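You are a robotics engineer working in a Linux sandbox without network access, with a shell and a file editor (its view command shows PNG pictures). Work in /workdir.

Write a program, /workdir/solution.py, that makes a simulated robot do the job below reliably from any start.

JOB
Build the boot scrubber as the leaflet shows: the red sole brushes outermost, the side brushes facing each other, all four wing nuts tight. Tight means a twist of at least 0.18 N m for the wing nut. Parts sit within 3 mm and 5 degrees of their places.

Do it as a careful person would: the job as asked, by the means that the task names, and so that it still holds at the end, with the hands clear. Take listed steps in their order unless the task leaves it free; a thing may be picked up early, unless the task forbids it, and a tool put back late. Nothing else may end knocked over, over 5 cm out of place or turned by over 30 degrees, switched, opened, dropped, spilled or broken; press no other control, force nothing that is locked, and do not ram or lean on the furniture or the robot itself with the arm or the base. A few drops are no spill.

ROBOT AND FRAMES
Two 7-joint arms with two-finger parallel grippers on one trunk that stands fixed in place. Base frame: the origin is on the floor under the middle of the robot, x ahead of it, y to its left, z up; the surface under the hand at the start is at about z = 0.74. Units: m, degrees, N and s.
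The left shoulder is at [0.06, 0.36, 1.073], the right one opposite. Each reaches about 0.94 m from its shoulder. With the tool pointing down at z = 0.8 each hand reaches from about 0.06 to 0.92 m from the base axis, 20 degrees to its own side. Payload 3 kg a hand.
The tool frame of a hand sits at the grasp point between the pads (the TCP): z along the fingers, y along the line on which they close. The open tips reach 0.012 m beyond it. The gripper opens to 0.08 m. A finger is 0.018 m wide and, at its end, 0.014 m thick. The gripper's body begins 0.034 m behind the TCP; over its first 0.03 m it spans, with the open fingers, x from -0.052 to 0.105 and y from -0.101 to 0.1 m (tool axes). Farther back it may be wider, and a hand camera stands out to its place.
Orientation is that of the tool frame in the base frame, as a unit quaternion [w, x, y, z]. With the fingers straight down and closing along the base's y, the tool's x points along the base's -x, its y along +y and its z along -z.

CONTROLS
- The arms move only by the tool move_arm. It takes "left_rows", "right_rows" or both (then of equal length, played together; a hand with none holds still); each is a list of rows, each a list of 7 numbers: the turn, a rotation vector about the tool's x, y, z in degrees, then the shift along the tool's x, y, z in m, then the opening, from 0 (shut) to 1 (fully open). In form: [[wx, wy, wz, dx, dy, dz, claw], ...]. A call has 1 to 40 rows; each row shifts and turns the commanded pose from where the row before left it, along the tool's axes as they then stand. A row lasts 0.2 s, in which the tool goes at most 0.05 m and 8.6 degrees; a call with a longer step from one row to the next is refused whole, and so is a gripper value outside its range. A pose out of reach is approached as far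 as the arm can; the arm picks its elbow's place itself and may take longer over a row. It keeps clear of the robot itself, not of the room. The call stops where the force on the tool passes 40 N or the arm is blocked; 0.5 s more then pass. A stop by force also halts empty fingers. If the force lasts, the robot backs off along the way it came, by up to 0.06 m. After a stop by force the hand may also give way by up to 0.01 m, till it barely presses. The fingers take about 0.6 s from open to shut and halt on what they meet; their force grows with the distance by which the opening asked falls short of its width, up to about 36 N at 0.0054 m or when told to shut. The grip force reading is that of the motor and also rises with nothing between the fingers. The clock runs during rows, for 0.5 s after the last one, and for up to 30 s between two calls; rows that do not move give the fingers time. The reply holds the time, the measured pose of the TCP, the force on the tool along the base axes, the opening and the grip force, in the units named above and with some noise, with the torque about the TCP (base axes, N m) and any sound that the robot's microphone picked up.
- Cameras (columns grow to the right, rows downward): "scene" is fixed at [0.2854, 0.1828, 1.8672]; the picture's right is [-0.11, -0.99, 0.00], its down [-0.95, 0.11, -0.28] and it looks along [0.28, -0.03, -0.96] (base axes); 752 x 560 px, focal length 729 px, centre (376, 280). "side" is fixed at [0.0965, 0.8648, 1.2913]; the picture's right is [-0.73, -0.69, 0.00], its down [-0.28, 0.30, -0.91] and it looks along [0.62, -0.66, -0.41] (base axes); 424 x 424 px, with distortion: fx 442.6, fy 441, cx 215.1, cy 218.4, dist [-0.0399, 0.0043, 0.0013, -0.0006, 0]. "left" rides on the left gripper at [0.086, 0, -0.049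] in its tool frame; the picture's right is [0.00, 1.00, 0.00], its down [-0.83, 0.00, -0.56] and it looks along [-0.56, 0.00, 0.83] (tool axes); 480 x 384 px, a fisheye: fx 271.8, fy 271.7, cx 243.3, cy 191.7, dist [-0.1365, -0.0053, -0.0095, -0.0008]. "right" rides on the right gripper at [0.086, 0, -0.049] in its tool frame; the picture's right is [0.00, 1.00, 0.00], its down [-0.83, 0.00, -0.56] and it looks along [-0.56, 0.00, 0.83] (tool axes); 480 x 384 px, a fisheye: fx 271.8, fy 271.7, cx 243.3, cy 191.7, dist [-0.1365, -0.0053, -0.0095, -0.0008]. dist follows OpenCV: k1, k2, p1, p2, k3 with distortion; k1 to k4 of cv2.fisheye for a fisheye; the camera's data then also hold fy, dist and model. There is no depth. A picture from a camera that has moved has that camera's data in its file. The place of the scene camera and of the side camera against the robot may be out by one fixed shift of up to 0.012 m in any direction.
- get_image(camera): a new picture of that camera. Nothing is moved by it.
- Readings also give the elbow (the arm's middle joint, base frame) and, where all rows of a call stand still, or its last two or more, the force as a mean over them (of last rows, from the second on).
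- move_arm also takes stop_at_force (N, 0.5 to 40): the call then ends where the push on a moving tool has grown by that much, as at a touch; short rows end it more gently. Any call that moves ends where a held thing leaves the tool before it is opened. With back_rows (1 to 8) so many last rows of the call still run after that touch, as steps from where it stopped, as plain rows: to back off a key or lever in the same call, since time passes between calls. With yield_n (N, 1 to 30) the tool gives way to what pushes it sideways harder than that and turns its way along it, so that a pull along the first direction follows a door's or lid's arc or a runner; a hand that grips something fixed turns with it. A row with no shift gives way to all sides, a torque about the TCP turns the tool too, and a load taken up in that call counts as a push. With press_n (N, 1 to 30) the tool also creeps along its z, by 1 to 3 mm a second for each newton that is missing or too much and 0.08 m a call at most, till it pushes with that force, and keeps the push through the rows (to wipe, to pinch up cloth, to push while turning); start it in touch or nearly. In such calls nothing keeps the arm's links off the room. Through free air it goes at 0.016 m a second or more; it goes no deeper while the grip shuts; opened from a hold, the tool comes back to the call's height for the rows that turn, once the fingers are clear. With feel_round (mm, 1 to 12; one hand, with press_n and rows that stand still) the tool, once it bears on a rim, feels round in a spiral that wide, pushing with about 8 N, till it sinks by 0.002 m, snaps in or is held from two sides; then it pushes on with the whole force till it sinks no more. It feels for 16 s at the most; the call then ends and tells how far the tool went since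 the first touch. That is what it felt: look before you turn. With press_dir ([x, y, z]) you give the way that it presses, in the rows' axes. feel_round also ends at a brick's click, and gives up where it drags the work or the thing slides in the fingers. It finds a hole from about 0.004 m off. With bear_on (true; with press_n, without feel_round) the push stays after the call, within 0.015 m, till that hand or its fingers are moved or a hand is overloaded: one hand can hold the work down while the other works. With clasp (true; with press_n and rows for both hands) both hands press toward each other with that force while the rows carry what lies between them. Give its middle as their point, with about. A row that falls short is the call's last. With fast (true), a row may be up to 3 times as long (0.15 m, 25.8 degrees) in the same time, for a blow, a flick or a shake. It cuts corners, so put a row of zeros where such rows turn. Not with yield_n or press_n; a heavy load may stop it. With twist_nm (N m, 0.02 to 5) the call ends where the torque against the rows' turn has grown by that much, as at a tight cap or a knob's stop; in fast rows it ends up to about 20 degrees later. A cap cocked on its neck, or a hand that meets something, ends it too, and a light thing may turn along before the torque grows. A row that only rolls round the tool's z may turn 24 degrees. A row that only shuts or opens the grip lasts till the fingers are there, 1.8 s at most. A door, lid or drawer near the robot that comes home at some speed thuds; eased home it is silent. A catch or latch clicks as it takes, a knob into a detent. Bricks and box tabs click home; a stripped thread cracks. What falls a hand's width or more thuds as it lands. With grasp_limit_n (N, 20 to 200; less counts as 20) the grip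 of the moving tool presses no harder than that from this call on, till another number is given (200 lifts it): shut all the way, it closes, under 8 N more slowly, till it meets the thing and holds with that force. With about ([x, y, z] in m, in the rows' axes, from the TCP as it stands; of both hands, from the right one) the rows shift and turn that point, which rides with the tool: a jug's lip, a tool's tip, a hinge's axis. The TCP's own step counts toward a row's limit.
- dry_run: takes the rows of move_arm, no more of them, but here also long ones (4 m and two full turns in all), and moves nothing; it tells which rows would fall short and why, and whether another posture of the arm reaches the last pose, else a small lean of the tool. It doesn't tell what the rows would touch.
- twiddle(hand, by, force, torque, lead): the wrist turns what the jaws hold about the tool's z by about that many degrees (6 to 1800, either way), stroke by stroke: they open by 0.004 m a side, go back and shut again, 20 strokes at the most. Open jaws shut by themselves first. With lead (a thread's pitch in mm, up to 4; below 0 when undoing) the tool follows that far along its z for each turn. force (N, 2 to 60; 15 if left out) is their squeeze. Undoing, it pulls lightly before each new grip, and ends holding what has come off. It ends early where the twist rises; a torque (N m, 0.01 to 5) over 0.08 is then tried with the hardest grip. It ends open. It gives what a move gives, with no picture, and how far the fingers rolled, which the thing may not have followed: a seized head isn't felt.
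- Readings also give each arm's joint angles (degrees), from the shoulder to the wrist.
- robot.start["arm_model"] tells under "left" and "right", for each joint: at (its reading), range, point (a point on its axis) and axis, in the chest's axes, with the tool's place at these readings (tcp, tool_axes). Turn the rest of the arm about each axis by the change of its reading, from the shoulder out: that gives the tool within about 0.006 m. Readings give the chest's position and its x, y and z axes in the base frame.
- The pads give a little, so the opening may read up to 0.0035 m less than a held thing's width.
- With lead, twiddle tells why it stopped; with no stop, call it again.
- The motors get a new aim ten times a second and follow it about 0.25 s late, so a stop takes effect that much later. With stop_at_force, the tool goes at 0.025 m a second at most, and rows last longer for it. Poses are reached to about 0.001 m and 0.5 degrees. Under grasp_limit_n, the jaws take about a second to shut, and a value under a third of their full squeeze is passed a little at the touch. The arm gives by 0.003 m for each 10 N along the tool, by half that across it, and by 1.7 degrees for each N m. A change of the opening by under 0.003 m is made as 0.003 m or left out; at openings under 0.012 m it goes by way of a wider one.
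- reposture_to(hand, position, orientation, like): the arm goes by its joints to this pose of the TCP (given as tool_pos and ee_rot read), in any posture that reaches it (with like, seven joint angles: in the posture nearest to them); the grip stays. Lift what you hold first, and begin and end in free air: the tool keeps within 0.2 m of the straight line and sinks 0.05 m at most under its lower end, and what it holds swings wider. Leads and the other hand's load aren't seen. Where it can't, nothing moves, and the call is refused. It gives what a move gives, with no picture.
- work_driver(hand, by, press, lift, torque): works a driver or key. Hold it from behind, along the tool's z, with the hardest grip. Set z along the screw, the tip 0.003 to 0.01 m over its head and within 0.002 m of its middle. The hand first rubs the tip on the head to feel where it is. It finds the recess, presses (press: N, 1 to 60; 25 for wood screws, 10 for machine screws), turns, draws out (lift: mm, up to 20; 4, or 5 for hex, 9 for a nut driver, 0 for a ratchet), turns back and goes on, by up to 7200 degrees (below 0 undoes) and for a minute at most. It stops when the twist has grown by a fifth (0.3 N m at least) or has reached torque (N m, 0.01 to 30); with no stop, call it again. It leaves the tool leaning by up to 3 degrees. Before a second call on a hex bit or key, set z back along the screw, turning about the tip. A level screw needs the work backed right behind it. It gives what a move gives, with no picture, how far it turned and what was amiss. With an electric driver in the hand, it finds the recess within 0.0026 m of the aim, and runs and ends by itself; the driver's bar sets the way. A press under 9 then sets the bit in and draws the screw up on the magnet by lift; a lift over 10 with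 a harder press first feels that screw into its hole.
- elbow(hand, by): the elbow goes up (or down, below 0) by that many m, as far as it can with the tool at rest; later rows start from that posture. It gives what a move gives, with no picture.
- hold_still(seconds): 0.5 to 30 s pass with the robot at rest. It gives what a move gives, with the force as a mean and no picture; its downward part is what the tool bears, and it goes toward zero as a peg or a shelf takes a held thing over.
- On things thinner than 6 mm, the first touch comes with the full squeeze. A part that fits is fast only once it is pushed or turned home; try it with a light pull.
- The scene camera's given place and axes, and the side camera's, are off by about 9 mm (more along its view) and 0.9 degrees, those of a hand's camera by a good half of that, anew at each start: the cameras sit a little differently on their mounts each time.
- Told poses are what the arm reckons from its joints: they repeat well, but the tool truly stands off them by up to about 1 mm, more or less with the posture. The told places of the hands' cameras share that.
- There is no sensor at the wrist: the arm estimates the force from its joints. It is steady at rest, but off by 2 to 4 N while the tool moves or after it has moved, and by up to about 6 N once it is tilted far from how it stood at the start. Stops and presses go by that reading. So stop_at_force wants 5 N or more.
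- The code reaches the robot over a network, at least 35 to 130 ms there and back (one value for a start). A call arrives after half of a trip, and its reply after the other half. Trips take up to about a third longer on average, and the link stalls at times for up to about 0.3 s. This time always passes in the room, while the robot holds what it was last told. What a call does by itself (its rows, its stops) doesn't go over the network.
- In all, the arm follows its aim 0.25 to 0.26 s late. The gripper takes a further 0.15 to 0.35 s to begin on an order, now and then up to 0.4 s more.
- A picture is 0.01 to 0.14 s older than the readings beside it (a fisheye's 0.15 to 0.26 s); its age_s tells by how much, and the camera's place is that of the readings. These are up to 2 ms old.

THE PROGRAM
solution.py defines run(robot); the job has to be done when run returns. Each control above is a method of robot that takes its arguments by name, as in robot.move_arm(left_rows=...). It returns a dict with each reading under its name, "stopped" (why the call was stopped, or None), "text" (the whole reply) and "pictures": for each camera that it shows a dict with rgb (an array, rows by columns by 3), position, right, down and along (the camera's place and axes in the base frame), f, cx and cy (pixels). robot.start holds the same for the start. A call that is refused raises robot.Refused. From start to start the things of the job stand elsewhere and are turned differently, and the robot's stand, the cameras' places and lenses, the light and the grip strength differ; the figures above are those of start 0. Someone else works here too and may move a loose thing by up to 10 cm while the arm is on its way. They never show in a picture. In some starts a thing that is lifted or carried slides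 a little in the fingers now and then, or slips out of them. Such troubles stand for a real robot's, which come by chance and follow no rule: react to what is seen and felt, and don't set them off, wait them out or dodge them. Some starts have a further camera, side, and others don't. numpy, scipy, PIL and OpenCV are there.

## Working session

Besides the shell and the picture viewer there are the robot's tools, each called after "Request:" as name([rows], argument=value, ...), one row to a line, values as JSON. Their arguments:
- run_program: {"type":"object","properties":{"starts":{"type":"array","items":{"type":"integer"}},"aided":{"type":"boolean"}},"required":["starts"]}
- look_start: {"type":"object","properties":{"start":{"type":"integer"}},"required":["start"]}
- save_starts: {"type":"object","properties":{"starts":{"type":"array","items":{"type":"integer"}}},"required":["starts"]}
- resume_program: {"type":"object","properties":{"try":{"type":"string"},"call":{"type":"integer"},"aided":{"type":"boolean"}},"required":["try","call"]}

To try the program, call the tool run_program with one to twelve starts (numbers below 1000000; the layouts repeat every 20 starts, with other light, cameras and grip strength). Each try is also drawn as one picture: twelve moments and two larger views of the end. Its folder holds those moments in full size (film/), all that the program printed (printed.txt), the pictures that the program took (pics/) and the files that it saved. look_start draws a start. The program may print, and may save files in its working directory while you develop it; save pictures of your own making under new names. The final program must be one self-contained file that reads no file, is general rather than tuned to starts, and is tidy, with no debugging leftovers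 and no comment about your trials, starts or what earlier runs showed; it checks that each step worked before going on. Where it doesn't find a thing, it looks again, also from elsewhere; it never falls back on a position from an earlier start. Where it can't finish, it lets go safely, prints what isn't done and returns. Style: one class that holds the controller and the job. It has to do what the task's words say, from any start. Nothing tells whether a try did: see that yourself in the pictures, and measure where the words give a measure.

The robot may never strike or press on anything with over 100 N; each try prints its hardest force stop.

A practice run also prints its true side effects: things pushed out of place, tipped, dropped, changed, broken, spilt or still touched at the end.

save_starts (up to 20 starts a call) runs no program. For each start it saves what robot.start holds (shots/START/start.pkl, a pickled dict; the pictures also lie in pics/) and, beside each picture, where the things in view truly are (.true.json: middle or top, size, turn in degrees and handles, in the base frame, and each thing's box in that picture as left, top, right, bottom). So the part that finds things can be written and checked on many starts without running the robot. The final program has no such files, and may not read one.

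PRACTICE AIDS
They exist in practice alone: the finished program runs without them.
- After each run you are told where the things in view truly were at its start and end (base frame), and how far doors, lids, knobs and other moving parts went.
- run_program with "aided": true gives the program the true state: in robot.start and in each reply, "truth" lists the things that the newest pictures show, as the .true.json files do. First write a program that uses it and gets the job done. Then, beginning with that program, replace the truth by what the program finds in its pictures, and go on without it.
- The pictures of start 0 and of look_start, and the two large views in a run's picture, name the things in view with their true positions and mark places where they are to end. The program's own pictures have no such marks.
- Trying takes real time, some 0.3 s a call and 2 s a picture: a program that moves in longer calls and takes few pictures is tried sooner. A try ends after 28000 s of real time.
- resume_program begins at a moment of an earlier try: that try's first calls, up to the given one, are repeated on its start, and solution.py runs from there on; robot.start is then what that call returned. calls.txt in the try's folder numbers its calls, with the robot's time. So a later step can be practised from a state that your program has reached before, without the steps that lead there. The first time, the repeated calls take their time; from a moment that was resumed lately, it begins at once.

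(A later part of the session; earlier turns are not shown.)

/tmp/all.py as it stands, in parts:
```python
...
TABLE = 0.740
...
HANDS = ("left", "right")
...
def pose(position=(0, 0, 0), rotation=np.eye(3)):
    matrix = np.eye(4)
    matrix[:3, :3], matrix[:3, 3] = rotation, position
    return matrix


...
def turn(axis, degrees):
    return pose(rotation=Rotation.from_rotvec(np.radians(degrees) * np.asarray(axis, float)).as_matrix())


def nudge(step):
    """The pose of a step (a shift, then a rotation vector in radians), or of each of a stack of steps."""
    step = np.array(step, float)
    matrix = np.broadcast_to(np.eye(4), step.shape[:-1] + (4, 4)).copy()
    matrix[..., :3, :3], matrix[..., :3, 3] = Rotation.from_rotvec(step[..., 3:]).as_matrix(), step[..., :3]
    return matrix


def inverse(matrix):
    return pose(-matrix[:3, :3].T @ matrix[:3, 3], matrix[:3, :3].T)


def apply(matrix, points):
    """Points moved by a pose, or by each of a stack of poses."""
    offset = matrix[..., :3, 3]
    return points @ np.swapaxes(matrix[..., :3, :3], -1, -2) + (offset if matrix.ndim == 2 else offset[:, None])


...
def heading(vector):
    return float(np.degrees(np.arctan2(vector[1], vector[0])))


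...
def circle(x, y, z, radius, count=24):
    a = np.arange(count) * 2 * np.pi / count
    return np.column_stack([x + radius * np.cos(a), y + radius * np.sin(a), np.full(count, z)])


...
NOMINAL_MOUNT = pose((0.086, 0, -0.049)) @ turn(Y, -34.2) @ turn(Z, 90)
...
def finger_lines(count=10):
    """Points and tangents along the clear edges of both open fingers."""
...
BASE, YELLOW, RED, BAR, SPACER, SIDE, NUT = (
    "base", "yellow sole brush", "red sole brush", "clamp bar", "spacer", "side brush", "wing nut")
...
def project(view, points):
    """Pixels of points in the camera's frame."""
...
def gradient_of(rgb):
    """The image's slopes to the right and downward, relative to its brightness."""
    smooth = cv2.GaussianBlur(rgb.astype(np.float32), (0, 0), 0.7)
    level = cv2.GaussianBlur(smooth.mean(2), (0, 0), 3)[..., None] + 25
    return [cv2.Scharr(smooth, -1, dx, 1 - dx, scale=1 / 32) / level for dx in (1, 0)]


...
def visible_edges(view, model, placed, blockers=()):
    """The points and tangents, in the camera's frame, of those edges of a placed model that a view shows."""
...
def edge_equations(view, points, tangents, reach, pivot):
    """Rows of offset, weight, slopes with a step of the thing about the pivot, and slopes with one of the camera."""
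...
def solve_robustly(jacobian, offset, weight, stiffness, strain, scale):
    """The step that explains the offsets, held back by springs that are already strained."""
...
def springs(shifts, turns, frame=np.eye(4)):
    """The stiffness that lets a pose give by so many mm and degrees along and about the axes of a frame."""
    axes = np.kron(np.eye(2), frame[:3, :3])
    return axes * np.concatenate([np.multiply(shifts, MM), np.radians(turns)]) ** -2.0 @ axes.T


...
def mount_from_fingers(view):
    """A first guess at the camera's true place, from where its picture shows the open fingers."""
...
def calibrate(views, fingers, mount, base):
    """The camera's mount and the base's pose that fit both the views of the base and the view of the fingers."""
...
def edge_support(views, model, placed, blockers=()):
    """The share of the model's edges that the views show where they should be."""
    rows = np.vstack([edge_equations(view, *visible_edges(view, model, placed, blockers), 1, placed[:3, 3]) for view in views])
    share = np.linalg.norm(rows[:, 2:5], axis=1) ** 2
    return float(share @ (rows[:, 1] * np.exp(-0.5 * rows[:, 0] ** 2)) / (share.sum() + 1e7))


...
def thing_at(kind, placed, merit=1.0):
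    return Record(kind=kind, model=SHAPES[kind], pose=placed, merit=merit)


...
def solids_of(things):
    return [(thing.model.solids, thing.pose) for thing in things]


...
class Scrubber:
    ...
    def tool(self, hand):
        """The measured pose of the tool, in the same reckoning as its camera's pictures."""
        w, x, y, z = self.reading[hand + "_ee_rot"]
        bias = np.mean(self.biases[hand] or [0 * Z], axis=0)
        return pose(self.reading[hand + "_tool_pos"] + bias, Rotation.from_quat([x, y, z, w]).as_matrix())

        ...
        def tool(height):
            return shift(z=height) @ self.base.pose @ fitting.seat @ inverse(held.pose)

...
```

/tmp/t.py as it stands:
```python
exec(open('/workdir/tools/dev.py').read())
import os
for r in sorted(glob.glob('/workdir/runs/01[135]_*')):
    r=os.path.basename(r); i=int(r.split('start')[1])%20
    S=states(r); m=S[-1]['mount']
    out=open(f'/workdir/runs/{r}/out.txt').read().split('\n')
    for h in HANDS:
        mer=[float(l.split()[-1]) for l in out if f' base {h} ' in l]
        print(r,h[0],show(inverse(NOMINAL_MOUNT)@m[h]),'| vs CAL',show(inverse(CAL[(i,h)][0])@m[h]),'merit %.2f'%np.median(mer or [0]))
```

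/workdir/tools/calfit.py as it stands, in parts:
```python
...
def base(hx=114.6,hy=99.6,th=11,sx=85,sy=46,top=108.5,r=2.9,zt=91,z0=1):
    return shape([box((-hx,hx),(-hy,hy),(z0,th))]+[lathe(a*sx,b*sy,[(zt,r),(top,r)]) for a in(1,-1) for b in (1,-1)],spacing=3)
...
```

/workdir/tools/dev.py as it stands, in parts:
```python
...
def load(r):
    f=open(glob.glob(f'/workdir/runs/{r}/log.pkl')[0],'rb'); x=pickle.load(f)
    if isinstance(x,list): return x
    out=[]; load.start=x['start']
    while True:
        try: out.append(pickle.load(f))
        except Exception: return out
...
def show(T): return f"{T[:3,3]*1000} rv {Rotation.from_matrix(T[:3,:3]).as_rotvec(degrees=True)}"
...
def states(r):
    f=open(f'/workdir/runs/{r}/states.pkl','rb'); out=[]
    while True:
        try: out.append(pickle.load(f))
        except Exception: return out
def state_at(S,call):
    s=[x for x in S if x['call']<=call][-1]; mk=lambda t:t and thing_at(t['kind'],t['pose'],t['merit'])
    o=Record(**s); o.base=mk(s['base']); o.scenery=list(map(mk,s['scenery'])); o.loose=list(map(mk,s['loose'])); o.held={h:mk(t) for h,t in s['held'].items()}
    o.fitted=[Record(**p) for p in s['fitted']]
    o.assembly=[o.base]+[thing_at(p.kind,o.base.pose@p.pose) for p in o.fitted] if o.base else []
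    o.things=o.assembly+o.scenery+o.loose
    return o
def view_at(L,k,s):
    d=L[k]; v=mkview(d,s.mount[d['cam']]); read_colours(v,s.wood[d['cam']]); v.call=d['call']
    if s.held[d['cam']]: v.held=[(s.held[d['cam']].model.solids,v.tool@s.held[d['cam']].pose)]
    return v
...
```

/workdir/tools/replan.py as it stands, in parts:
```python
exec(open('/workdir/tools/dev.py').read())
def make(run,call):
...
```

```bash
cd /workdir && sed -i 's/01\[135\]_/01[35]_/' /tmp/t.py && python /tmp/t.py
```

```text
013_start1 l [-3.15  2.85 -4.17] rv [ 0.2  -0.4  -0.02] | vs CAL [ 0.05  0.53 -0.8 ] rv [ 0.09 -0.04 -0.01] merit 0.63
013_start1 r [ 0.82 -3.76 -0.82] rv [-0.6   0.25  0.21] | vs CAL [ 0.07  0.44 -0.58] rv [-0.01 -0.04  0.  ] merit 0.00
013_start16 l [ 4.99 -3.94 -5.1 ] rv [-0.39 -0.38  0.03] | vs CAL [ 0.15  0.64 -0.59] rv [ 0.02 -0.06  0.11] merit 0.63
013_start16 r [-0.33  1.93  0.08] rv [0.04 0.75 0.19] | vs CAL [-0.05  0.35 -0.67] rv [-0.03  0.02 -0.03] merit 0.59
013_start17 l [ 3.21 -2.67  3.19] rv [-0.4   0.53  0.24] | vs CAL [-0.12  0.47 -0.75] rv [-0.02  0.07 -0.01] merit 0.64
013_start17 r [-1.23  6.06 -5.63] rv [ 0.34 -0.36 -0.18] | vs CAL [ 0.1   0.37 -0.75] rv [ 0.02 -0.06 -0.  ] merit 0.64
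013_start19 l [ 4.35  3.63 -7.08] rv [ 0.1  -0.08 -0.04] | vs CAL [ 0.03  0.61 -0.7 ] rv [ 0.08 -0.03  0.02] merit 0.62
013_start19 r [ 2.7  -2.41  7.12] rv [ 0.39 -0.12  0.54] | vs CAL [ 0.04  0.45 -0.6 ] rv [ 0.   -0.03  0.01] merit 0.57
013_start3 l [-0.48 -0.46 -1.36] rv [-0.3   0.89 -0.5 ] | vs CAL [ 0.15  0.33 -0.59] rv [-0.11 -0.04  0.06] merit 0.67
013_start3 r [ 2.08 -0.31  1.24] rv [-0.57  0.28 -0.83] | vs CAL [-0.07  0.48 -0.62] rv [ 0.01  0.03 -0.04] merit 0.64
013_start4 l [2.99 0.75 2.84] rv [ 0.03  0.42 -0.42] | vs CAL [ 0.05  0.31 -0.61] rv [-0.08  0.01  0.07] merit 0.66
013_start4 r [-1.19  5.87 -1.4 ] rv [-0.57  0.23  0.64] | vs CAL [-0.16  0.26 -0.57] rv [-0.1   0.   -0.13] merit 0.62
013_start5 l [ 2.34  2.3  -7.43] rv [-0.41  0.19 -0.33] | vs CAL [-0.1   0.54 -0.64] rv [0.02 0.07 0.05] merit 0.69
013_start5 r [1.5  1.27 3.27] rv [-0.26  0.6   0.16] | vs CAL [-0.06  0.44 -0.62] rv [ 0.01  0.03 -0.02] merit 0.60
013_start6 l [ 2.82 -0.8  10.08] rv [-0.3  -0.23 -0.81] | vs CAL [-0.08  0.5  -0.65] rv [ 0.03  0.01 -0.02] merit 0.65
013_start6 r [ 2.15  4.52 -0.63] rv [-0.05  0.   -0.27] | vs CAL [ 0.01  0.49 -0.69] rv [ 0.04 -0.    0.02] merit 0.66
013_start7 l [ 5.6  -2.41  2.53] rv [-0.24 -0.09 -0.37] | vs CAL [-0.04  0.48 -0.59] rv [0.02 0.02 0.06] merit 0.68
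013_start7 r [ 3.08  0.43 10.02] rv [-0.62  0.12 -0.11] | vs CAL [-0.2   0.38 -0.61] rv [-0.03  0.06 -0.07] merit 0.58
013_start8 l [-0.37  2.32  7.4 ] rv [-0.35  0.47 -0.8 ] | vs CAL [ 0.05  0.55 -0.66] rv [ 0.03 -0.02  0.04] merit 0.63
013_start8 r [-2.24  6.08 -3.15] rv [-0.31 -0.02 -0.18] | vs CAL [-0.01  0.41 -0.67] rv [-0.02 -0.01 -0.03] merit 0.62
015_start1 l [-2.99  3.03 -4.19] rv [ 0.27 -0.48  0.03] | vs CAL [ 0.21  0.71 -0.82] rv [ 0.16 -0.11  0.04] merit 0.62
015_start1 r [ 0.82 -3.81 -0.82] rv [-0.62  0.29  0.25] | vs CAL [ 0.07  0.39 -0.58] rv [-0.04 -0.01  0.04] merit 0.57
015_start13 l [ 1.61  0.51 -9.26] rv [-0.42  0.01 -0.14] | vs CAL [ 0.01  0.46 -0.67] rv [0.   0.   0.02] merit 0.65
015_start13 r [1.4  1.63 3.66] rv [-0.09 -0.13  0.1 ] | vs CAL [ 0.13  0.49 -0.63] rv [ 0.03 -0.06  0.03] merit 0.58
015_start17 l [ 3.42 -2.66  3.24] rv [-0.41  0.44  0.31] | vs CAL [ 0.08  0.47 -0.7 ] rv [-0.03 -0.01  0.06] merit 0.65
015_start17 r [-1.37  6.   -5.54] rv [ 0.29 -0.3  -0.21] | vs CAL [-0.04  0.31 -0.66] rv [-0.03 -0.   -0.03] merit 0.56
015_start19 l [ 4.26  3.44 -7.05] rv [ 0.02 -0.02 -0.09] | vs CAL [-0.06  0.42 -0.67] rv [ 0.01  0.03 -0.03] merit 0.64
015_start19 r [ 2.62 -2.44  7.14] rv [ 0.36 -0.08  0.52] | vs CAL [-0.04  0.42 -0.57] rv [-0.03  0.01 -0.01] merit 0.56
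015_start3 l [-0.63 -0.37 -1.41] rv [-0.24  0.95 -0.55] | vs CAL [-0.    0.41 -0.64] rv [-0.05  0.02  0.01] merit 0.68
015_start3 r [ 2.11 -0.32  1.29] rv [-0.57  0.27 -0.8 ] | vs CAL [-0.03  0.48 -0.57] rv [ 0.    0.02 -0.02] merit 0.62
015_start6 l [ 2.78 -0.83 10.12] rv [-0.32 -0.21 -0.82] | vs CAL [-0.12  0.47 -0.62] rv [ 0.    0.03 -0.03] merit 0.64
015_start6 r [ 2.12  4.52 -0.59] rv [-0.06  0.02 -0.28] | vs CAL [-0.01  0.49 -0.66] rv [ 0.04  0.01 -0.  ] merit 0.61
015_start8 l [-0.41  2.31  7.41] rv [-0.35  0.49 -0.81] | vs CAL [ 0.02  0.55 -0.64] rv [ 0.03 -0.    0.03] merit 0.64
015_start8 r [-2.2   6.07 -3.18] rv [-0.32 -0.03 -0.16] | vs CAL [ 0.02  0.39 -0.7 ] rv [-0.03 -0.02 -0.01] merit 0.59
015_start9 l [ 0.82 -4.25 -9.93] rv [-0.23  0.35  0.06] | vs CAL [-0.15  0.67 -0.57] rv [0.08 0.04 0.01] merit 0.62
015_start9 r [  0.21  -2.26 -14.95] rv [-0.51  0.52  0.49] | vs CAL [ 0.18  0.27 -0.9 ] rv [-0.05 -0.13  0.1 ] merit 0.51
```

```bash
cd /workdir && sed -n 1,200p src/e_map.py | head -150; cat src/b_models.py
```

```text
# ---------------------------------------------------------------- the table seen from above, one cell to a millimetre

MAP_CORNER, MAP_SIZE = np.float32([0.15, -0.8]), (1000, 1600)


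def cells(points):
    """The map's indices under points."""
    return tuple(np.clip(((points[..., k] - MAP_CORNER[k]) / MM + 0.5).astype(np.int32), 0, MAP_SIZE[k] - 1) for k in (0, 1))


def map_points(heights, step):
    """The points on a height map at every so many cells."""
    x, y = np.meshgrid(*(MAP_CORNER[k] + np.arange(0, MAP_SIZE[k], step, dtype=np.float32) * MM for k in (0, 1)), indexing="ij")
    return np.dstack([x, y, heights[::step, ::step]])


def height_map(things, ground=TABLE):
    heights = np.full(MAP_SIZE, ground, np.float32)
    for thing in things:
        for body in thing.model.obstacles:
            rows, columns = cells(apply(thing.pose, body.corners))
            x, y = (MAP_CORNER[k] + np.arange(c.min(), c.max() + 1) * MM for k, c in enumerate((rows, columns)))
            normals = body.normals @ thing.pose[:3, :3].T
            top, bottom = np.inf, -np.inf
            for (a, b, c), d in zip(normals, body.offsets - normals @ thing.pose[:3, 3]):
                level = -(a * x[:, None] + b * y + d) / (c if abs(c) > 1e-9 else 1e-9)
                top, bottom = (np.minimum(top, level), bottom) if c >= -1e-9 else (top, np.maximum(bottom, level))
            patch = heights[rows.min():rows.max() + 1, columns.min():columns.max() + 1]
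            np.maximum(patch, np.where(top > bottom, top, 0), out=patch)
    return heights


def widened(image, radius):
    """The image with its high parts grown by so many cells."""
    return cv2.dilate(image, cv2.getStructuringElement(cv2.MORPH_ELLIPSE if radius < 5 else cv2.MORPH_RECT, (2 * radius + 1,) * 2))


def largest_patch(mask):
    _, labels, stats, _ = cv2.connectedComponentsWithStats(mask.astype(np.uint8))
    return (labels == 1 + stats[1:, cv2.CC_STAT_AREA].argmax()) if len(stats) > 1 else mask


def full_size(image):
    return cv2.resize(image.astype(np.float32), MAP_SIZE[::-1])


def table_top(views):
    """Which cells lie over the table, away from its rim."""
    wood = sum(colour_plan(views, map_points(height_map([]), 4), name) for name in GROUNDS) > 0.7
    wood = largest_patch(cv2.morphologyEx(wood.astype(np.uint8), cv2.MORPH_OPEN, np.ones((4, 4))))
    top = cv2.fillConvexPoly(np.zeros(wood.shape, np.uint8), cv2.convexHull(cv2.findNonZero(wood.astype(np.uint8))), 1)
    return full_size(cv2.erode(top, np.ones((17, 17)))) > 0.5


def cloth_heights(views, things, table):
    """The table's height with a heap where the cloth lies."""
    views = [without(view, things, ["yellow"]) for view in views]
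    cloth = (colour_plan(views, map_points(height_map([]) + 0.015, 4), "yellow") > 0.5) & table[::4, ::4]
    cloth = largest_patch(cv2.morphologyEx(cloth.astype(np.uint8), cv2.MORPH_CLOSE, np.ones((7, 7))))
    depth = cv2.distanceTransform(cloth.astype(np.uint8), cv2.DIST_L2, 3) * 4 * MM
    return full_size(TABLE + np.minimum(3 * depth, np.minimum(0.02 + depth, 0.06)))


# ---------------------------------------------------------------- searching for poses

def best_views(views, point, count=3):
    def worth(view):
        ray = point - view.camera[:3, 3]
        around = point + 0.03 * np.array([X, -X, Y, -Y, 0 * Z])
        return colours_at(view, apply(inverse(view.camera), around), 0)[1].mean() * ray[2] ** 2 / (ray @ ray) ** 2
    return sorted(views, key=worth, reverse=True)[:count]


def upright_axis(placed):
    """That one of the pose's six axis directions which points most nearly up."""
    axes = np.vstack([placed[:3, :3].T, -placed[:3, :3].T])
    return axes[axes[:, 2].argmax()]


def tipped(model, placed, up):
    """The pose turned about the thing's middle till its most upright axis points this way."""
    now = upright_axis(placed)
    return stepped(placed, [0, 0, 0, *unit(np.cross(now, up)) * np.radians(angle_between(now, up))], apply(placed, model.middle))


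def lowest(model, placed):
    return apply(placed, model.corners)[:, 2].min()


def middle_of(thing):
    return apply(thing.pose, thing.model.middle)


def thing_at(kind, placed, merit=1.0):
    return Record(kind=kind, model=SHAPES[kind], pose=placed, merit=merit)


def judged(views, kind, placed, blockers=(), credit=1.0):
    """A thing at a pose, with a merit from 0 to 1 for how well the views bear it out."""
    model = SHAPES[kind]
    colour, edges = likeness(views, model, placed[None])[0], edge_support(views, model, placed, blockers)
    return Record(kind=kind, model=model, pose=placed, merit=credit * float(np.sqrt(colour * edges)), colour=colour, edges=edges)


def fit_level(views, kind, placed, blockers=(), span=12 * MM):
    """The thing fitted to the views without a change of its height or tilt."""
    model = SHAPES[kind]
    for way in placed[:3, :3].T:
        if abs(way[2]) < 0.7:
            placed = slid(views, model, placed, unit(way * [1, 1, 0]), min(span, np.ptp(apply(placed, model.corners) @ way) / 8), blockers)
    reaches = (8, 5, 3, 2, 1) if len(model.rests) == 1 else (3, 2, 1, 1)
    return judged(views, kind, refine(views, model, placed, springs((6, 6, 0.01), (0.01, 0.01, 10)), reaches, blockers), blockers)


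def fit(views, kind, placed, heights, blockers=()):
    """The best fit near a pose: lying level on what is under it, or else leaning."""
    model = SHAPES[kind]
    level = tipped(model, placed, Z)
    if len(model.rests) == 1:
        level[2, 3] = TABLE
        return max((fit_level(views, kind, level @ turn(Z, yaw), blockers, span) for yaw, span in ((0, 0), (0, 0.015), (90, 0.025))), key=merit_of)
    under = heights[cells(apply(level, model.patches[:, :3]))]
    under = np.sort(np.append(under[under < lowest(model, placed) + 12 * MM], under.min())).round(4)
    floors = np.unique(under[int(0.7 * len(under)):])
    fits = [fit_level(views, kind, shift(z=floor - lowest(model, level)) @ level, blockers) for floor in {floors[0], floors[-1]}]
    if model.size.max() > 0.05:
        along = placed[:3, 0]
        placed = slid(views, model, tipped(model, placed, unit(Z - along[2] * along)), along, 12 * MM, blockers)
        stiffness = springs((4, 4, 3), (0.01, 3, 10), turn(Z, heading(along)))
    else:
        stiffness = springs((4, 4, 3), (10, 10, 10))
    placed = refine(views, model, placed, stiffness, (3, 2, 1, 1), blockers)
    rise = min(np.unique(under) - lowest(model, placed), key=abs)
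    if abs(rise) < 4 * MM or lowest(model, placed) < under[0]:
        placed = refine(views, model, shift(z=rise) @ placed, stiffness + springs((99, 99, 0.01), (99, 99, 99)), (2, 1), blockers)
    best = max(*fits, judged(views, kind, placed, blockers, 0.95 if under[-1] > under[0] else 0.88), key=merit_of)
    if kind == SIDE and abs(best.pose[2, 2]) > 0.7 and tufts(views, best.pose @ turn(Z, 180)) > tufts(views, best.pose):
        return judged(views, kind, refine(views, model, best.pose @ turn(Z, 180), springs((2, 2, 0.01), (0.01, 0.01, 2)), blockers=blockers), blockers)
    return best


def solids_of(things):
    return [(thing.model.solids, thing.pose) for thing in things]


def merit_of(thing):
    return thing.merit



# ---------------------------------------------------------------- the robot's hand

NOMINAL_MOUNT = pose((0.086, 0, -0.049)) @ turn(Y, -34.2) @ turn(Z, 90)
LENS_RADIUS = 238
OPENING = 0.08
FINGER_TIP = 12 * MM
ARM_LENGTH, WRIST_BACK, WRIST_ASIDE = 0.7194, 0.207, 0.088
WRIST_MIDDLE = {"left": -45, "right": 45}
WRIST_RANGE = 164

HAND_SOLIDS = [
    solid([(x, y, z) for z, half in ((-34, 20), (-45, 22), (-105, 24)) for x in (-half, half) for y in (-103, 103)]),
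    box((-52, -20), (-16, 16), (-86, -44)),
    solid([(x, y, z) for x, z in ((68, -60), (89, -46), (112, -70), (90, -86)) for y in (-13, 13)]),
    solid([(x, y, z) for x, z in ((20, -92), (20, -105), (80, -68), (85, -81)) for y in (-7, 7)]),
    lathe(0, 0, [(-85, 33), (-105, 47), (-260, 55)]),
    solid(np.vstack([circle(x, y, z, 25, 8) for x, y in ((0, 0), (-48, -48), (-48, 48), (48, 48), (48, -48)) for z in (-105, -155)])),
]


def finger_solids(width, tip=FINGER_TIP / MM, pad=7.0):
    gap = width / MM / 2
    knuckle = ((9.5, 7.5, -pad), (9.5, 15, -pad), (10.5, 17.5, -23), (10.5, 26, -23))
    return [body for s in (1, -1) for body in (
        box((-9, 9), (s * gap, s * (gap + 14)), (-pad, tip)),
        solid([(a * x, s * (gap + y), z) for x, y, z in knuckle for a in (1, -1)]),
        box((-10.5, 10.5), (s * (gap + 11.5), s * (gap + 26)), (-36, -23)))]


@lru_cache(maxsize=None)
def gripper_solids(width):
    """What a hand hides from its own camera."""
    return finger_solids(width, tip=9) + HAND_SOLIDS[:1]


def finger_lines(count=10):
    """Points and tangents along the clear edges of both open fingers."""
    ends = np.array([(8.7, 49.1, 6.7, 8.8, 49.2, -4.8), (9.7, 40.2, 9.0, 9.7, 48.1, 9.2), (8.8, 54.2, 5.4, 8.8, 54.3, -4.6),
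                     (9.7, 56.9, -8.8, 10.1, 65.1, -21.8), (7.0, 47.6, -5.8, -7.0, 48.2, -5.1),
                     (-8.2, 42.1, -5.2, -8.1, 47.7, -5.4), (-9.3, 50.2, -9.8, -9.5, 55.4, -19.2)]).reshape(-1, 2, 3) * MM
    rows = [(*(a + t * (b - a)), *unit(b - a)) for a, b in np.vstack([ends, ends * [1, -1, 1]])
            for t in (np.arange(count) + 0.5) / count]
    return np.hsplit(np.array(rows), 2)


# ---------------------------------------------------------------- the parts, each as it stands in the scrubber

BASE, YELLOW, RED, BAR, SPACER, SIDE, NUT = (
    "base", "yellow sole brush", "red sole brush", "clamp bar", "spacer", "side brush", "wing nut")
LEAFLET, MAT = "leaflet", "mat"
MAT_TOP = TABLE + 8.7 * MM
STUDS = [(x, y) for x in (85, -85) for y in (46, -46)]
SLOTS = (23, -23, 69, -69)
STUD_TOP, RIB_TOP = 110 * MM, 22 * MM
THREAD, PITCH = 5 * MM, 1 * MM  # how far a wing nut runs freely on its stud, and how far in a turn
WING = ((5, 2), (10, 2), (17, 11.5), (16, 17.7), (13, 19), (9, 18), (6.5, 11.3), (5, 9))
HALF_TURNS = [turn(axis, 180) for axis in (X, Y, Z)]
ON_SIDE = turn(X, 90)


def bores(xs, radius, height):
    return [(x, 0, z, radius, side) for x in xs for z, side in ((0, -1), (height, 1))]


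def sole_brush(block, bristles):
    return shape([box((-95, 95), (-13, 13), (0, 14), block), box((-66, 66), (-12, 12), (14, 32), bristles, False)],
                 rests=[ON_SIDE, turn(X, 180)], symmetries=HALF_TURNS[2:])


SHAPES = {
    BASE: shape([box((-114.6, 114.6), (-99.6, 99.6), (1, 11.7), "green")]
                + [lathe(x, y, [(91.7, 2.9), (109, 2.9)]) for x, y in STUDS]
                + [lathe(x, y, [(11.7, 3), (91.7, 3)], edges=False) for x, y in STUDS], symmetries=HALF_TURNS[2:],
                fittings=[box((-115, 115), (-100, 100), (0, 14))] + [lathe(x, y, [(14, 4), (110, 4)], "shade") for x, y in STUDS]
                + [box((s * 50, s * 65), (y + t * 14, y + t * 17), (14, 22)) for y in SLOTS for s in (1, -1) for t in (1, -1)]
                + [box((s * 96, s * 100), (y - 9, y + 9), (14, 22)) for y in SLOTS for s in (1, -1)]),
    YELLOW: sole_brush("yellow", "pale"),
    RED: sole_brush("red", "black"),
    BAR: shape([box((-85, 85), (-12.2, 12.2), (0, 10), "grey")], bores((46, -46), 3.3, 10), rests=[ON_SIDE], symmetries=HALF_TURNS),
    SPACER: shape([lathe(0, 0, [(0, 8.8), (22, 8.8)], "dark")], bores((0,), 3.2, 22), 2, [ON_SIDE], HALF_TURNS[:1]),
    SIDE: shape([box((-85, 85), (-12.2, 12.2), (0, 36), "tan"), box((-79, 79), (12.2, 40), (3, 33), "brown", False)],
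                bores((46, -46), 3.4, 36), rests=[ON_SIDE, turn(X, -90)], symmetries=HALF_TURNS[1:2]),
    NUT: shape([lathe(0, 0, [(0, 7.1), (11.5, 7.1)], "steel")]
               + [solid([(s * x, y, z) for x, z in WING for y in (1.5, -1.5)], "steel") for s in (1, -1)],
               bores((0,), 2.9, 11.5), 2, [ON_SIDE, turn(X, 135), turn(X, 180), turn(Y, 45)], HALF_TURNS[2:]),
    LEAFLET: shape([solid([(x + back, y, z) for x, z in ((2, 3), (112, 194)) for y in (-210, 210) for back in (0, 1)], "paper")], spacing=8,
                   fittings=[solid([(x, y, z) for x, z in ((-2, 0), (-2, 5), (157, 280), (300, 0)) for y in (-214, 214)], "shade")]),
    MAT: shape([box((-142, 142), (-135.5, 135.5), (0, 8.7), "mat")], spacing=8, symmetries=HALF_TURNS[2:]),
}

# The leaflet's steps in their order: where each kind of part sits on the base.
PLACES = {
    YELLOW: [shift(0, y * MM, 14 * MM) for y in SLOTS[:2]],
    RED: [shift(0, y * MM, 14 * MM) for y in SLOTS[2:]],
    BAR: [shift(side * 85 * MM, 0, 28 * MM) @ turn(Z, 90) for side in (1, -1)],
    SPACER: [shift(x * MM, y * MM, 38 * MM) for x, y in STUDS],
    SIDE: [shift(side * 85 * MM, 0, 60 * MM) @ turn(Z, side * 90) for side in (1, -1)],
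    NUT: [shift(x * MM, y * MM, 96 * MM) for x, y in STUDS],
}
```

```bash
cd /workdir && cat > /tmp/t.py <<'P'
exec(open('/workdir/tools/dev.py').read())
run=sys.argv[1]; ks=eval(sys.argv[2])
L=load(run); S=states(run)
s0=state_at(S,L[int(sys.argv[3])]['call']+8); ref=s0.base.pose
print('ref',show(ref),s0.seen)
for k in ks:
    s=state_at(S,L[k]['call']); v=view_at(L,k,s)
    things=[thing_at(BASE,ref)]+[thing_at(p.kind,ref@p.pose) for p in s.fitted]
    cam0=v.camera.copy(); strain=np.zeros(6); st=springs([3]*3,[1]*3)
    sup0=[edge_support([v],t.model,t.pose,solids_of([o for o in things if o is not t])) for t in things[:1]]
    for reach in (4,3,2,1,1):
        rows=np.vstack([edge_equations(v,*visible_edges(v,t.model,t.pose,solids_of([o for o in things if o is not t])),reach,ref[:3,3]) for t in things])
        step=solve_robustly(rows[:,8:],rows[:,0],rows[:,1],st,strain,max(.6,reach/2.5)); strain+=step; v.camera=v.camera@nudge(step)
    sup=[edge_support([v],t.model,t.pose,solids_of([o for o in things if o is not t])) for t in things[:1]]
    D=v.camera@inverse(cam0); tool=v.tool
    print(k,v.hand[0],v.tag[:8],'tool',tool[:3,3],'yaw %.0f'%heading(-tool[:3,0]),'| dtcp',(apply(D,tool[:3,3])-tool[:3,3])*1000,'drot',Rotation.from_matrix(D[:3,:3]).as_rotvec(degrees=True),'at base',(apply(D,ref[:3,3])-ref[:3,3])*1000,np.round(sup0,2),np.round(sup,2))
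P
python /tmp/t.py 015_start9 "[36,37,40,41,42,43,46,47,48,69,70,71,72,73,74,75,84,85,86,87,91,92,93,94]" 41; grep -n "pic" runs/015_start9/calls2.txt | sed -n 40,52p
```

```text
ref [607.91  59.65 739.99] rv [  -0.01    0.01 -179.92] right
36 l inspect tool [0.66 0.37 0.89] yaw 1 | dtcp [ 1.9   0.31 -0.29] drot [-0.24  0.28  0.13] at base [ 1.84 -0.45  1.28] [0.54] [0.77]
37 l inspect tool [0.67 0.37 0.89] yaw -74 | dtcp [0.66 1.82 0.89] drot [-0.05 -0.05  0.14] at base [1.54 1.54 1.13] [0.6] [0.73]
40 l measure_ tool [0.58 0.07 0.97] yaw -29 | dtcp [1.95 0.   0.69] drot [ 0.11 -0.08  0.1 ] at base [2.3  0.48 0.71] [0.4] [0.66]
41 l measure_ tool [0.61 0.09 0.97] yaw -104 | dtcp [ 2.94  1.41 -0.63] drot [-0.42  0.16 -0.03] at base [ 2.3  -0.28 -0.41] [0.36] [0.65]
42 r measure_ tool [0.58 0.05 0.97] yaw 38 | dtcp [-0.45  0.79  3.64] drot [-0.12 -0.17  0.09] at base [0.21 0.35 3.68] [0.49] [0.69]
43 r measure_ tool [0.61 0.04 0.97] yaw 113 | dtcp [ 0.55 -1.53  3.09] drot [ 0.29 -0.29  0.1 ] at base [ 1.66 -0.38  3.19] [0.46] [0.66]
46 r pick tool [ 0.58 -0.19  0.78] yaw 90 | dtcp [1.52 2.28 0.86] drot [ 0.63 -0.62 -0.16] at base [2.66 2.67 3.83] [0.21] [0.71]
47 r check_ho tool [0.52 0.06 0.89] yaw 90 | dtcp [ 0.37 -1.87  4.06] drot [ 0.37 -0.17  0.07] at base [ 0.8 -0.8  4.3] [0.37] [0.68]
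48 r measure_ tool [0.59 0.04 0.97] yaw 37 | dtcp [-0.62  1.62  2.63] drot [-0.35 -0.11  0.56] at base [-0.32  0.43  2.58] [0.51] [0.67]
69 r check_ho tool [0.52 0.06 0.89] yaw 90 | dtcp [ 0.15 -2.11  3.87] drot [ 0.43 -0.18  0.14] at base [ 0.61 -0.77  4.13] [0.36] [0.7]
70 r measure_ tool [0.59 0.04 0.97] yaw 37 | dtcp [-0.21  1.5   2.75] drot [-0.27 -0.15  0.04] at base [0.38 0.45 2.73] [0.53] [0.71]
71 r measure_ tool [0.62 0.04 0.97] yaw 112 | dtcp [ 0.11 -1.34  2.79] drot [ 0.2  -0.28  0.13] at base [ 1.16 -0.54  2.84] [0.46] [0.64]
72 r check_ho tool [0.52 0.06 0.89] yaw 90 | dtcp [ 1.13 -1.03  5.04] drot [ 0.02  0.13 -0.01] at base [ 0.79 -0.99  4.84] [0.31] [0.69]
73 r measure_ tool [0.59 0.04 0.97] yaw 37 | dtcp [-0.15  2.01  3.29] drot [-0.33 -0.13  0.01] at base [0.37 0.7  3.24] [0.49] [0.68]
74 r measure_ tool [0.62 0.03 0.97] yaw 112 | dtcp [-0.29 -1.2   2.61] drot [ 0.19 -0.35  0.16] at base [ 1.02 -0.47  2.64] [0.49] [0.65]
75 r check_ho tool [0.52 0.06 0.89] yaw 90 | dtcp [ 0.1  -1.09  4.41] drot [ 0.08 -0.02  0.02] at base [ 0.16 -0.86  4.44] [0.36] [0.68]
84 l measure_ tool [0.58 0.07 0.97] yaw -29 | dtcp [2.17 0.59 0.56] drot [-0.07  0.06  0.08] at base [1.94 0.34 0.54] [0.45] [0.62]
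85 l measure_ tool [0.61 0.09 0.97] yaw -104 | dtcp [ 3.01  1.02 -0.4 ] drot [-0.29  0.14 -0.04] at base [ 2.45 -0.14 -0.25] [0.35] [0.65]
86 r measure_ tool [0.59 0.04 0.97] yaw 37 | dtcp [-0.03  1.07  3.18] drot [-0.2  -0.13  0.06] at base [0.47 0.28 3.17] [0.49] [0.69]
87 r measure_ tool [0.61 0.04 0.97] yaw 112 | dtcp [ 0.42 -2.23  2.77] drot [ 0.38 -0.29  0.13] at base [ 1.51 -0.73  2.91] [0.49] [0.69]
91 r check_ho tool [0.52 0.06 0.89] yaw 90 | dtcp [ 0.98 -1.04  4.32] drot [ 0.18  0.03 -0.02] at base [ 0.89 -0.6   4.26] [0.4] [0.69]
92 r measure_ tool [0.59 0.04 0.97] yaw 38 | dtcp [-0.26  0.77  3.45] drot [-0.08 -0.2   0.02] at base [0.55 0.47 3.5 ] [0.49] [0.74]
93 r measure_ tool [0.62 0.03 0.97] yaw 112 | dtcp [-0.1  -1.16  3.43] drot [ 0.19 -0.4  -0.  ] at base [ 1.48 -0.4   3.46] [0.46] [0.64]
94 r check_ho tool [0.52 0.06 0.89] yaw 90 | dtcp [ 0.64 -0.9   4.69] drot [ 0.09 -0.01 -0.07] at base [ 0.66 -0.77  4.7 ] [0.36] [0.69]
129:129 pic left #39 check_hold
135:135 pic left #40 measure_base
137:137 pic left #41 measure_base
141:141 pic right #42 measure_base
143:143 pic right #43 measure_base
148:148 pic right #44 inspect
150:150 pic right #45 inspect
153:153 pic right #46 pick
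158:158 pic right #47 check_hold
160:160 pic right #48 measure_base
162:162 pic right #49 measure_base
164:164 pic right #50 check_hold
166:166 pic right #51 measure_base
```

```bash
cd /workdir && cat > /tmp/t.py <<'P'
exec(open('/workdir/tools/dev.py').read())
ims=[]
for run in sys.argv[1:]:
  L=load(run); S=states(run); s=state_at(S,L[16]['call'])
  for h in HANDS:
    V=[view_at(L,k,s) for k in range(14) if L[k]['cam']==h]
    f=Record(**{**vars(V[0]),"gradient":gradient_of(np.mean([v.rgb for v in V[:4]],axis=0))}); f.rgb=np.mean([v.rgb for v in V[:4]],axis=0).astype(np.uint8)
    print(run,h,V[0].focal,V[0].centre,V[0].dist,V[0].width,'fingers',show(inverse(NOMINAL_MOUNT)@mount_from_fingers(f)),'final',show(inverse(NOMINAL_MOUNT)@s.mount[h]))
    b0=S[1]['base']['pose']; ref=pose([*b0[:2,3],TABLE])@turn(Z,heading(b0[:3,0]))
    m,b=calibrate(V,f,s.mount[h],ref); print('   recal',show(inverse(NOMINAL_MOUNT)@m),'base',show(b))
    pts=project(f,apply(inverse(s.mount[h]),finger_lines()[0]))
    im=cv2.resize(f.rgb,None,fx=4,fy=4,interpolation=cv2.INTER_CUBIC)[:,:,::-1].copy()
    for p in pts: cv2.circle(im,tuple(int(round(v*16)) for v in (p+.5)*4-.5),20,(255,0,255),-1,cv2.LINE_AA,4)
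    ims.append(im[950:1450,200:1720])
cv2.imwrite('/workdir/v/a.png',np.vstack(ims[:2]))
P
python /tmp/t.py 015_start9 015_start3 015_start19 015_start13
```

```text
015_start9 left [271.8 271.7] [243.3 191.7] [-0.14 -0.01 -0.01 -0.  ] 0.08 fingers [  1.6  -4.  -10.5] rv [0. 0. 0.] final [ 0.82 -4.25 -9.93] rv [-0.23  0.35  0.06]
   recal [ 0.85 -4.3  -9.99] rv [-0.26  0.34  0.06] base [703.44  57.23 739.52] rv [  0.01  -0.03 179.59]
015_start9 right [271.8 271.7] [243.3 191.7] [-0.14 -0.01 -0.01 -0.  ] 0.08 fingers [  2.4   0.  -12. ] rv [0. 0. 0.] final [  0.21  -2.26 -14.95] rv [-0.51  0.52  0.49]
   recal [  0.15  -2.33 -15.07] rv [-0.53  0.53  0.49] base [703.82  57.   737.56] rv [  0.03   0.07 179.5 ]
015_start3 left [271.8 271.7] [243.3 191.7] [-0.14 -0.01 -0.01 -0.  ] 0.0801 fingers [ 1.6  0.  -1.5] rv [0. 0. 0.] final [-0.63 -0.37 -1.41] rv [-0.24  0.95 -0.55]
   recal [-0.64 -0.37 -1.41] rv [-0.24  0.95 -0.56] base [679.78  20.23 739.9 ] rv [ 0.02 -0.03 89.45]
015_start3 right [271.8 271.7] [243.3 191.7] [-0.14 -0.01 -0.01 -0.  ] 0.0801 fingers [3.2 0.8 1.5] rv [0. 0. 0.] final [ 2.11 -0.32  1.29] rv [-0.57  0.27 -0.8 ]
   recal [ 2.11 -0.33  1.29] rv [-0.58  0.28 -0.81] base [681.22  20.76 740.24] rv [ 0.02  0.   89.5 ]
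015_start19 left [271.8 271.7] [243.3 191.7] [-0.14 -0.01 -0.01 -0.  ] 0.0801 fingers [ 4.   3.2 -7.5] rv [0. 0. 0.] final [ 4.26  3.44 -7.05] rv [ 0.02 -0.02 -0.09]
   recal [ 4.25  3.46 -7.03] rv [ 0.03 -0.02 -0.09] base [669.86 -51.65 739.21] rv [ 0.01  0.   89.28]
015_start19 right [271.8 271.7] [243.3 191.7] [-0.14 -0.01 -0.01 -0.  ] 0.0801 fingers [ 1.6 -3.2  7.5] rv [0. 0. 0.] final [ 2.62 -2.44  7.14] rv [ 0.36 -0.08  0.52]
   recal [ 2.62 -2.44  7.14] rv [ 0.37 -0.08  0.52] base [670.83 -49.64 740.87] rv [ 0.04  0.03 89.26]
015_start13 left [271.8 271.7] [243.3 191.7] [-0.14 -0.01 -0.01 -0.  ] 0.0799 fingers [ 1.6  1.6 -9. ] rv [0. 0. 0.] final [ 1.61  0.51 -9.26] rv [-0.42  0.01 -0.14]
   recal [ 1.62  0.51 -9.27] rv [-0.43  0.   -0.13] base [627.01   6.19 739.67] rv [ 0.01 -0.02 86.57]
015_start13 right [271.8 271.7] [243.3 191.7] [-0.14 -0.01 -0.01 -0.  ] 0.0799 fingers [0.8 1.6 3. ] rv [0. 0. 0.] final [1.4  1.63 3.66] rv [-0.09 -0.13  0.1 ]
   recal [1.4  1.63 3.66] rv [-0.09 -0.13  0.1 ] base [627.14   6.23 739.57] rv [-0.02  0.04 86.49]
```

View /workdir/v/a.png

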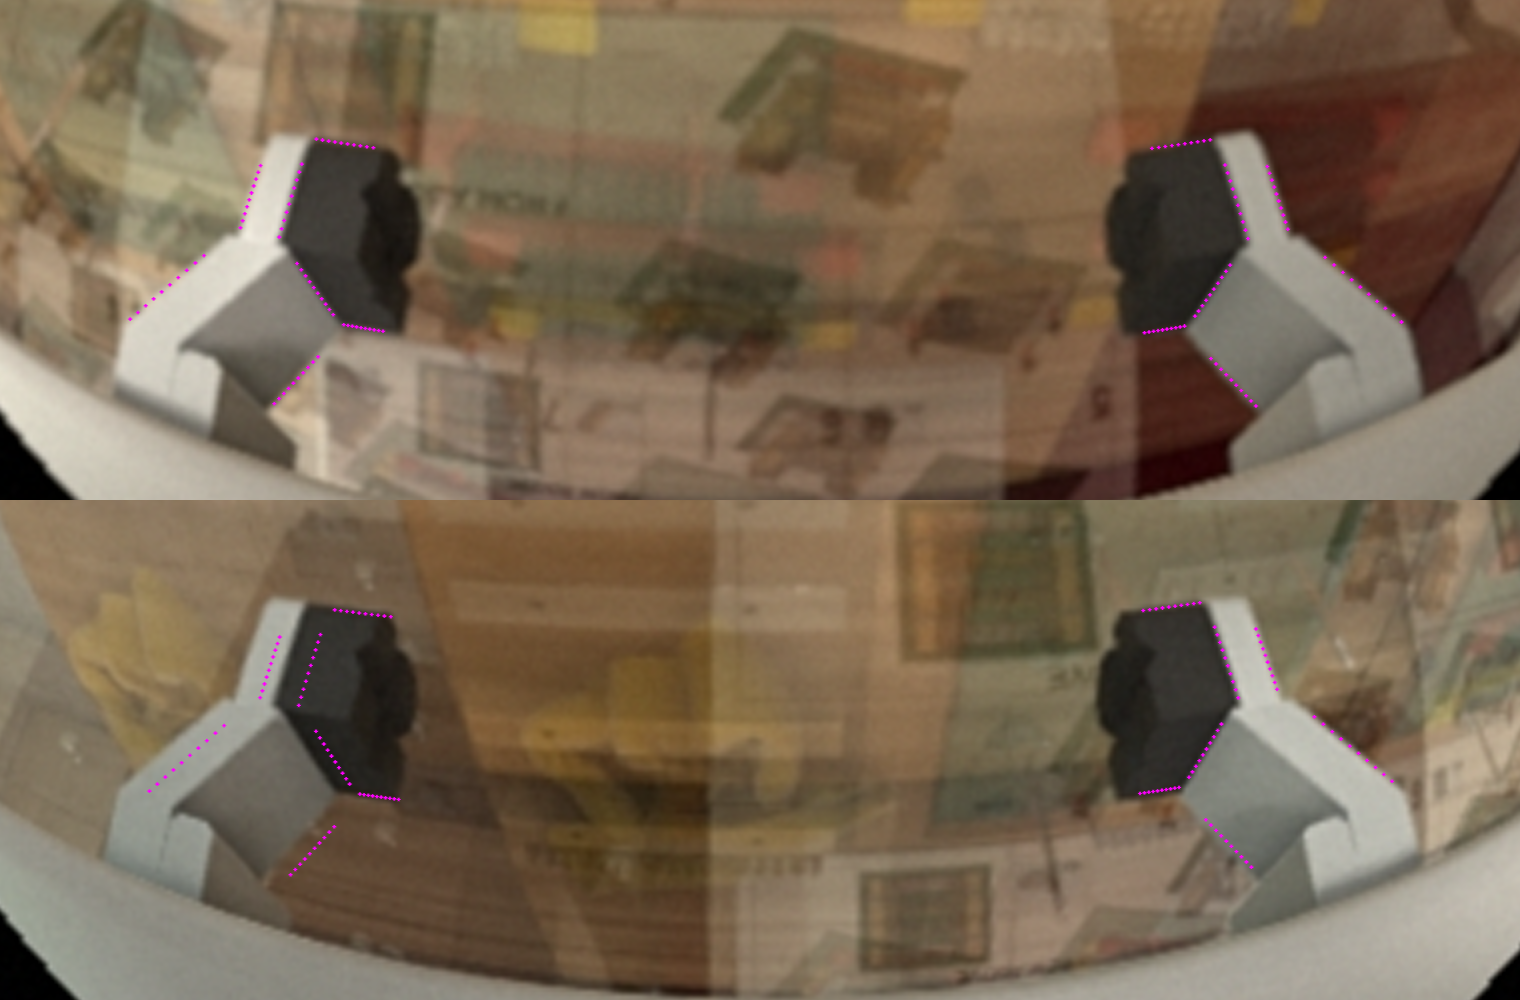

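```bash
cd /workdir && cat > /tmp/prep.py <<'P'
exec(open('/workdir/tools/dev.py').read())
import os
out={}
for r in sorted(glob.glob('/workdir/runs/01[35]_*'))+sorted(glob.glob('/workdir/runs/00[78]_*')):
    r=os.path.basename(r); L=load(r)
    D=[d for d in L[:14]]
    print(r,[d['cam'][0]+d['tag'][:2] for d in D][::2])
P
python /tmp/prep.py | awk 'NR%6==1'; sed -n 150,260p src/e_map.py
```

```text
013_start1 ['lsu', 'lsu', 'rsu', 'rsu', 'rsu', 'rsu', 'lsu']
013_start5 ['lsu', 'lsu', 'rsu', 'rsu', 'rsu', 'rsu', 'lsu']
015_start17 ['lsu', 'lsu', 'rsu', 'rsu', 'rsu', 'rsu', 'lsu']
007_start0 ['lsu', 'lsu', 'lca', 'lca', 'lso', 'lsp', 'lsp']
007_start6 ['lsu', 'lsu', 'lca', 'lca', 'lso', 'lsp', 'lsp']
008_start12 ['lsu', 'lsu', 'lca', 'lca', 'lso', 'lsp', 'lsp']
008_start18 ['lsu', 'lsu', 'lca', 'lca', 'lso', 'lsp', 'lsp']


def locate(views, kinds, spots, heights, blockers=()):
    """The best fit of a thing of one of these kinds that lies in any attitude with its middle over one of the spots.

    For each attitude and half of the compass, a swarm of poses closes in on the colours; weak swarms drop out.
    """
    random, swarms = np.random.default_rng(0), []
    for kind in kinds:
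        model = SHAPES[kind]
        for rest, yaw in product(model.rests, (0, np.pi)):
            centred = rest @ pose(-model.middle)
            half = apply(centred, model.corners).max(0)
            steps = np.zeros((150, 6))
            steps[:, :3] = spots[random.integers(len(spots), size=150)] - Z * lowest(model, centred)
            steps[:, 5] = yaw + random.uniform(-np.pi / 2, np.pi / 2, 150)
            spread = np.array([half[0] / 4, half[1] / 3, 3 * MM, 0.08, min(0.08, 3 * MM / half[0]), 0.5 * half[:2].min() / half[:2].max()])
            spread[2:5] *= len(model.rests) > 1
            swarms.append(Record(kind=kind, frames=nudge(steps), centred=centred, spread=spread))
    for scale, keep, share in ((1, 8, 0.2), (1, 6, 0.4), (0.7, 5, 0.5), (0.6, 4, 0.6), (0.4, 3, 0.65), (0.3, 2, 0.7), (0.2, 2, 0.75), (0, 1, 0.8)):
        for swarm in swarms:
            merits = likeness(views, SHAPES[swarm.kind], swarm.frames @ swarm.centred)
            best = swarm.frames[np.argsort(-merits)[:keep]]
            tries = best[random.integers(keep, size=60)] @ nudge(random.normal(size=(60, 6)) * swarm.spread * scale)
            swarm.frames, swarm.merit = np.vstack([best, tries]), merits.max()
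        swarms = [swarm for swarm in swarms if swarm.merit >= share * max(map(merit_of, swarms))]
    swarms = sorted(swarms, key=merit_of)[-4:]
    return max((fit(views, swarm.kind, swarm.frames[0] @ swarm.centred, heights, blockers) for swarm in swarms), key=merit_of)


def search(views, kinds, known, region, wanted):
    """The likeliest so many things of these kinds, which look alike, that the views show in a region besides the known ones."""
    model, found = SHAPES[kinds[0]], []
    materials = {name for kind in kinds for name in SHAPES[kind].materials}
    heights = height_map(known if len(model.rests) > 1 else [])
    points, region = map_points(heights, 4), region[::4, ::4].copy()
    views, blockers = [without(view, known, materials) for view in views], []
    if "mat" in materials:
        blockers = solids_of(known)
        for view in views:
            view.clear = view.clear & ~covered(view, blockers, 3 * MM)
    size = np.median(model.size) / (4 * MM)
    for _ in range(wanted + 8):
        plan = np.zeros(region.shape, np.float32)
        plan[region] = np.max([colour_plan(views, points[region] + 0.7 * min(model.size) * Z, name) for name in materials], axis=0)
        strength = cv2.GaussianBlur(plan, (0, 0), size / 3)
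        if strength.max() < 0.15 or sum(thing.merit > 0.5 for thing in found) == wanted:
            break
        peak = points[np.unravel_index(strength.argmax(), strength.shape)]
        near = np.linalg.norm(points[..., :2] - peak[:2], axis=-1) < 0.55 * model.size.max()
        spots = points[near & (strength > 0.6 * strength.max())]
        thing = locate(best_views(views, peak, 3 if len(model.rests) > 1 else 5), kinds, spots, heights, blockers)
        if thing.merit > 0.2 and region[tuple(c // 4 for c in cells(middle_of(thing)))]:
            found.append(thing)
            views = [without(view, [thing], materials) for view in views]
        else:
            region &= ~(near & (strength > 0.4 * strength.max()))
    return sorted(found, key=merit_of, reverse=True)[:wanted]


def spot_base(views):
    """The rough pose of the base, from its green rim, which no part covers."""
    points, options = map_points(height_map([]), 4), []
    green = colour_plan(views, points + 12 * MM * Z, "green").astype(np.float32)
    offsets = np.dstack(np.meshgrid(*[np.arange(-45, 46) * 4 * MM] * 2, indexing="ij"))
    for yaw in range(0, 180, 3):
        outside = (np.abs(offsets @ turn(Z, yaw)[:2, :2]) - SHAPES[BASE].size[:2] / 2).max(-1)
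        merit = cv2.filter2D(green, -1, -np.sign(outside) * (np.abs(outside) < 14 * MM))
        options.append((merit.max(), pose(points.reshape(-1, 3)[merit.argmax()]) @ turn(Z, yaw)))
    return max(options, key=lambda option: option[0])[1]


def fit_base(views, placed, fitted, others=()):
    """The base, with these parts on it, fitted to the views from near a pose."""
    for reaches in ((8, 5, 3), (2, 1, 1)):
        blockers = [(SHAPES[part.kind].solids, placed @ part.pose) for part in fitted] + solids_of(others)
        placed = refine(views, SHAPES[BASE], placed, springs((8, 8, 0.01), (0.01, 0.01, 4)), reaches, blockers)
    return thing_at(BASE, placed, edge_support(views, SHAPES[BASE], placed, blockers))


def sorted_out(views, base, fitted, table):
    """The scenery and the loose parts that the views show besides the base and the parts fitted to it."""
    def wanted(kinds):
        return sum(len(PLACES[kind]) for kind in kinds) - sum(thing.kind in kinds for thing in fitted)

    known, long_parts = [base, *fitted], []
    scenery = search(views, [LEAFLET], known, table, 1)
    for kind in (RED, YELLOW, BAR, SIDE):
        long_parts += search(views, [kind], known + scenery + long_parts, table, wanted([kind]))
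    scenery += search(views, [MAT], known + scenery + long_parts, table, 2)
    heights = height_map(known + scenery)
    long_parts = [fit(best_views(views, middle_of(thing)), thing.kind, thing.pose, heights) for thing in long_parts]
    return scenery, long_parts + search(views, [SPACER, NUT], known + scenery + long_parts, table, wanted([SPACER, NUT]))


def neighbours(thing, things):
    """The other things near this one that the pictures bear out."""
    return [other for other in things if other is not thing and other.merit > 0.33 and distance(other.pose, thing.pose) < 0.25]


def fit_again(views, thing, others, radius):
    """The thing fitted to close views, in whatever attitude it lies within the radius of where it was."""
    heights = height_map(others)
    points = map_points(heights, 2)
    spots = points[np.linalg.norm(points[..., :2] - middle_of(thing)[:2], axis=-1) < radius]
    views, blockers = [without(view, others, set(thing.model.materials)) for view in views], solids_of(others)
    return max(locate(views, [thing.kind], spots, heights, blockers), fit(views, thing.kind, thing.pose, heights, blockers), key=merit_of)
```

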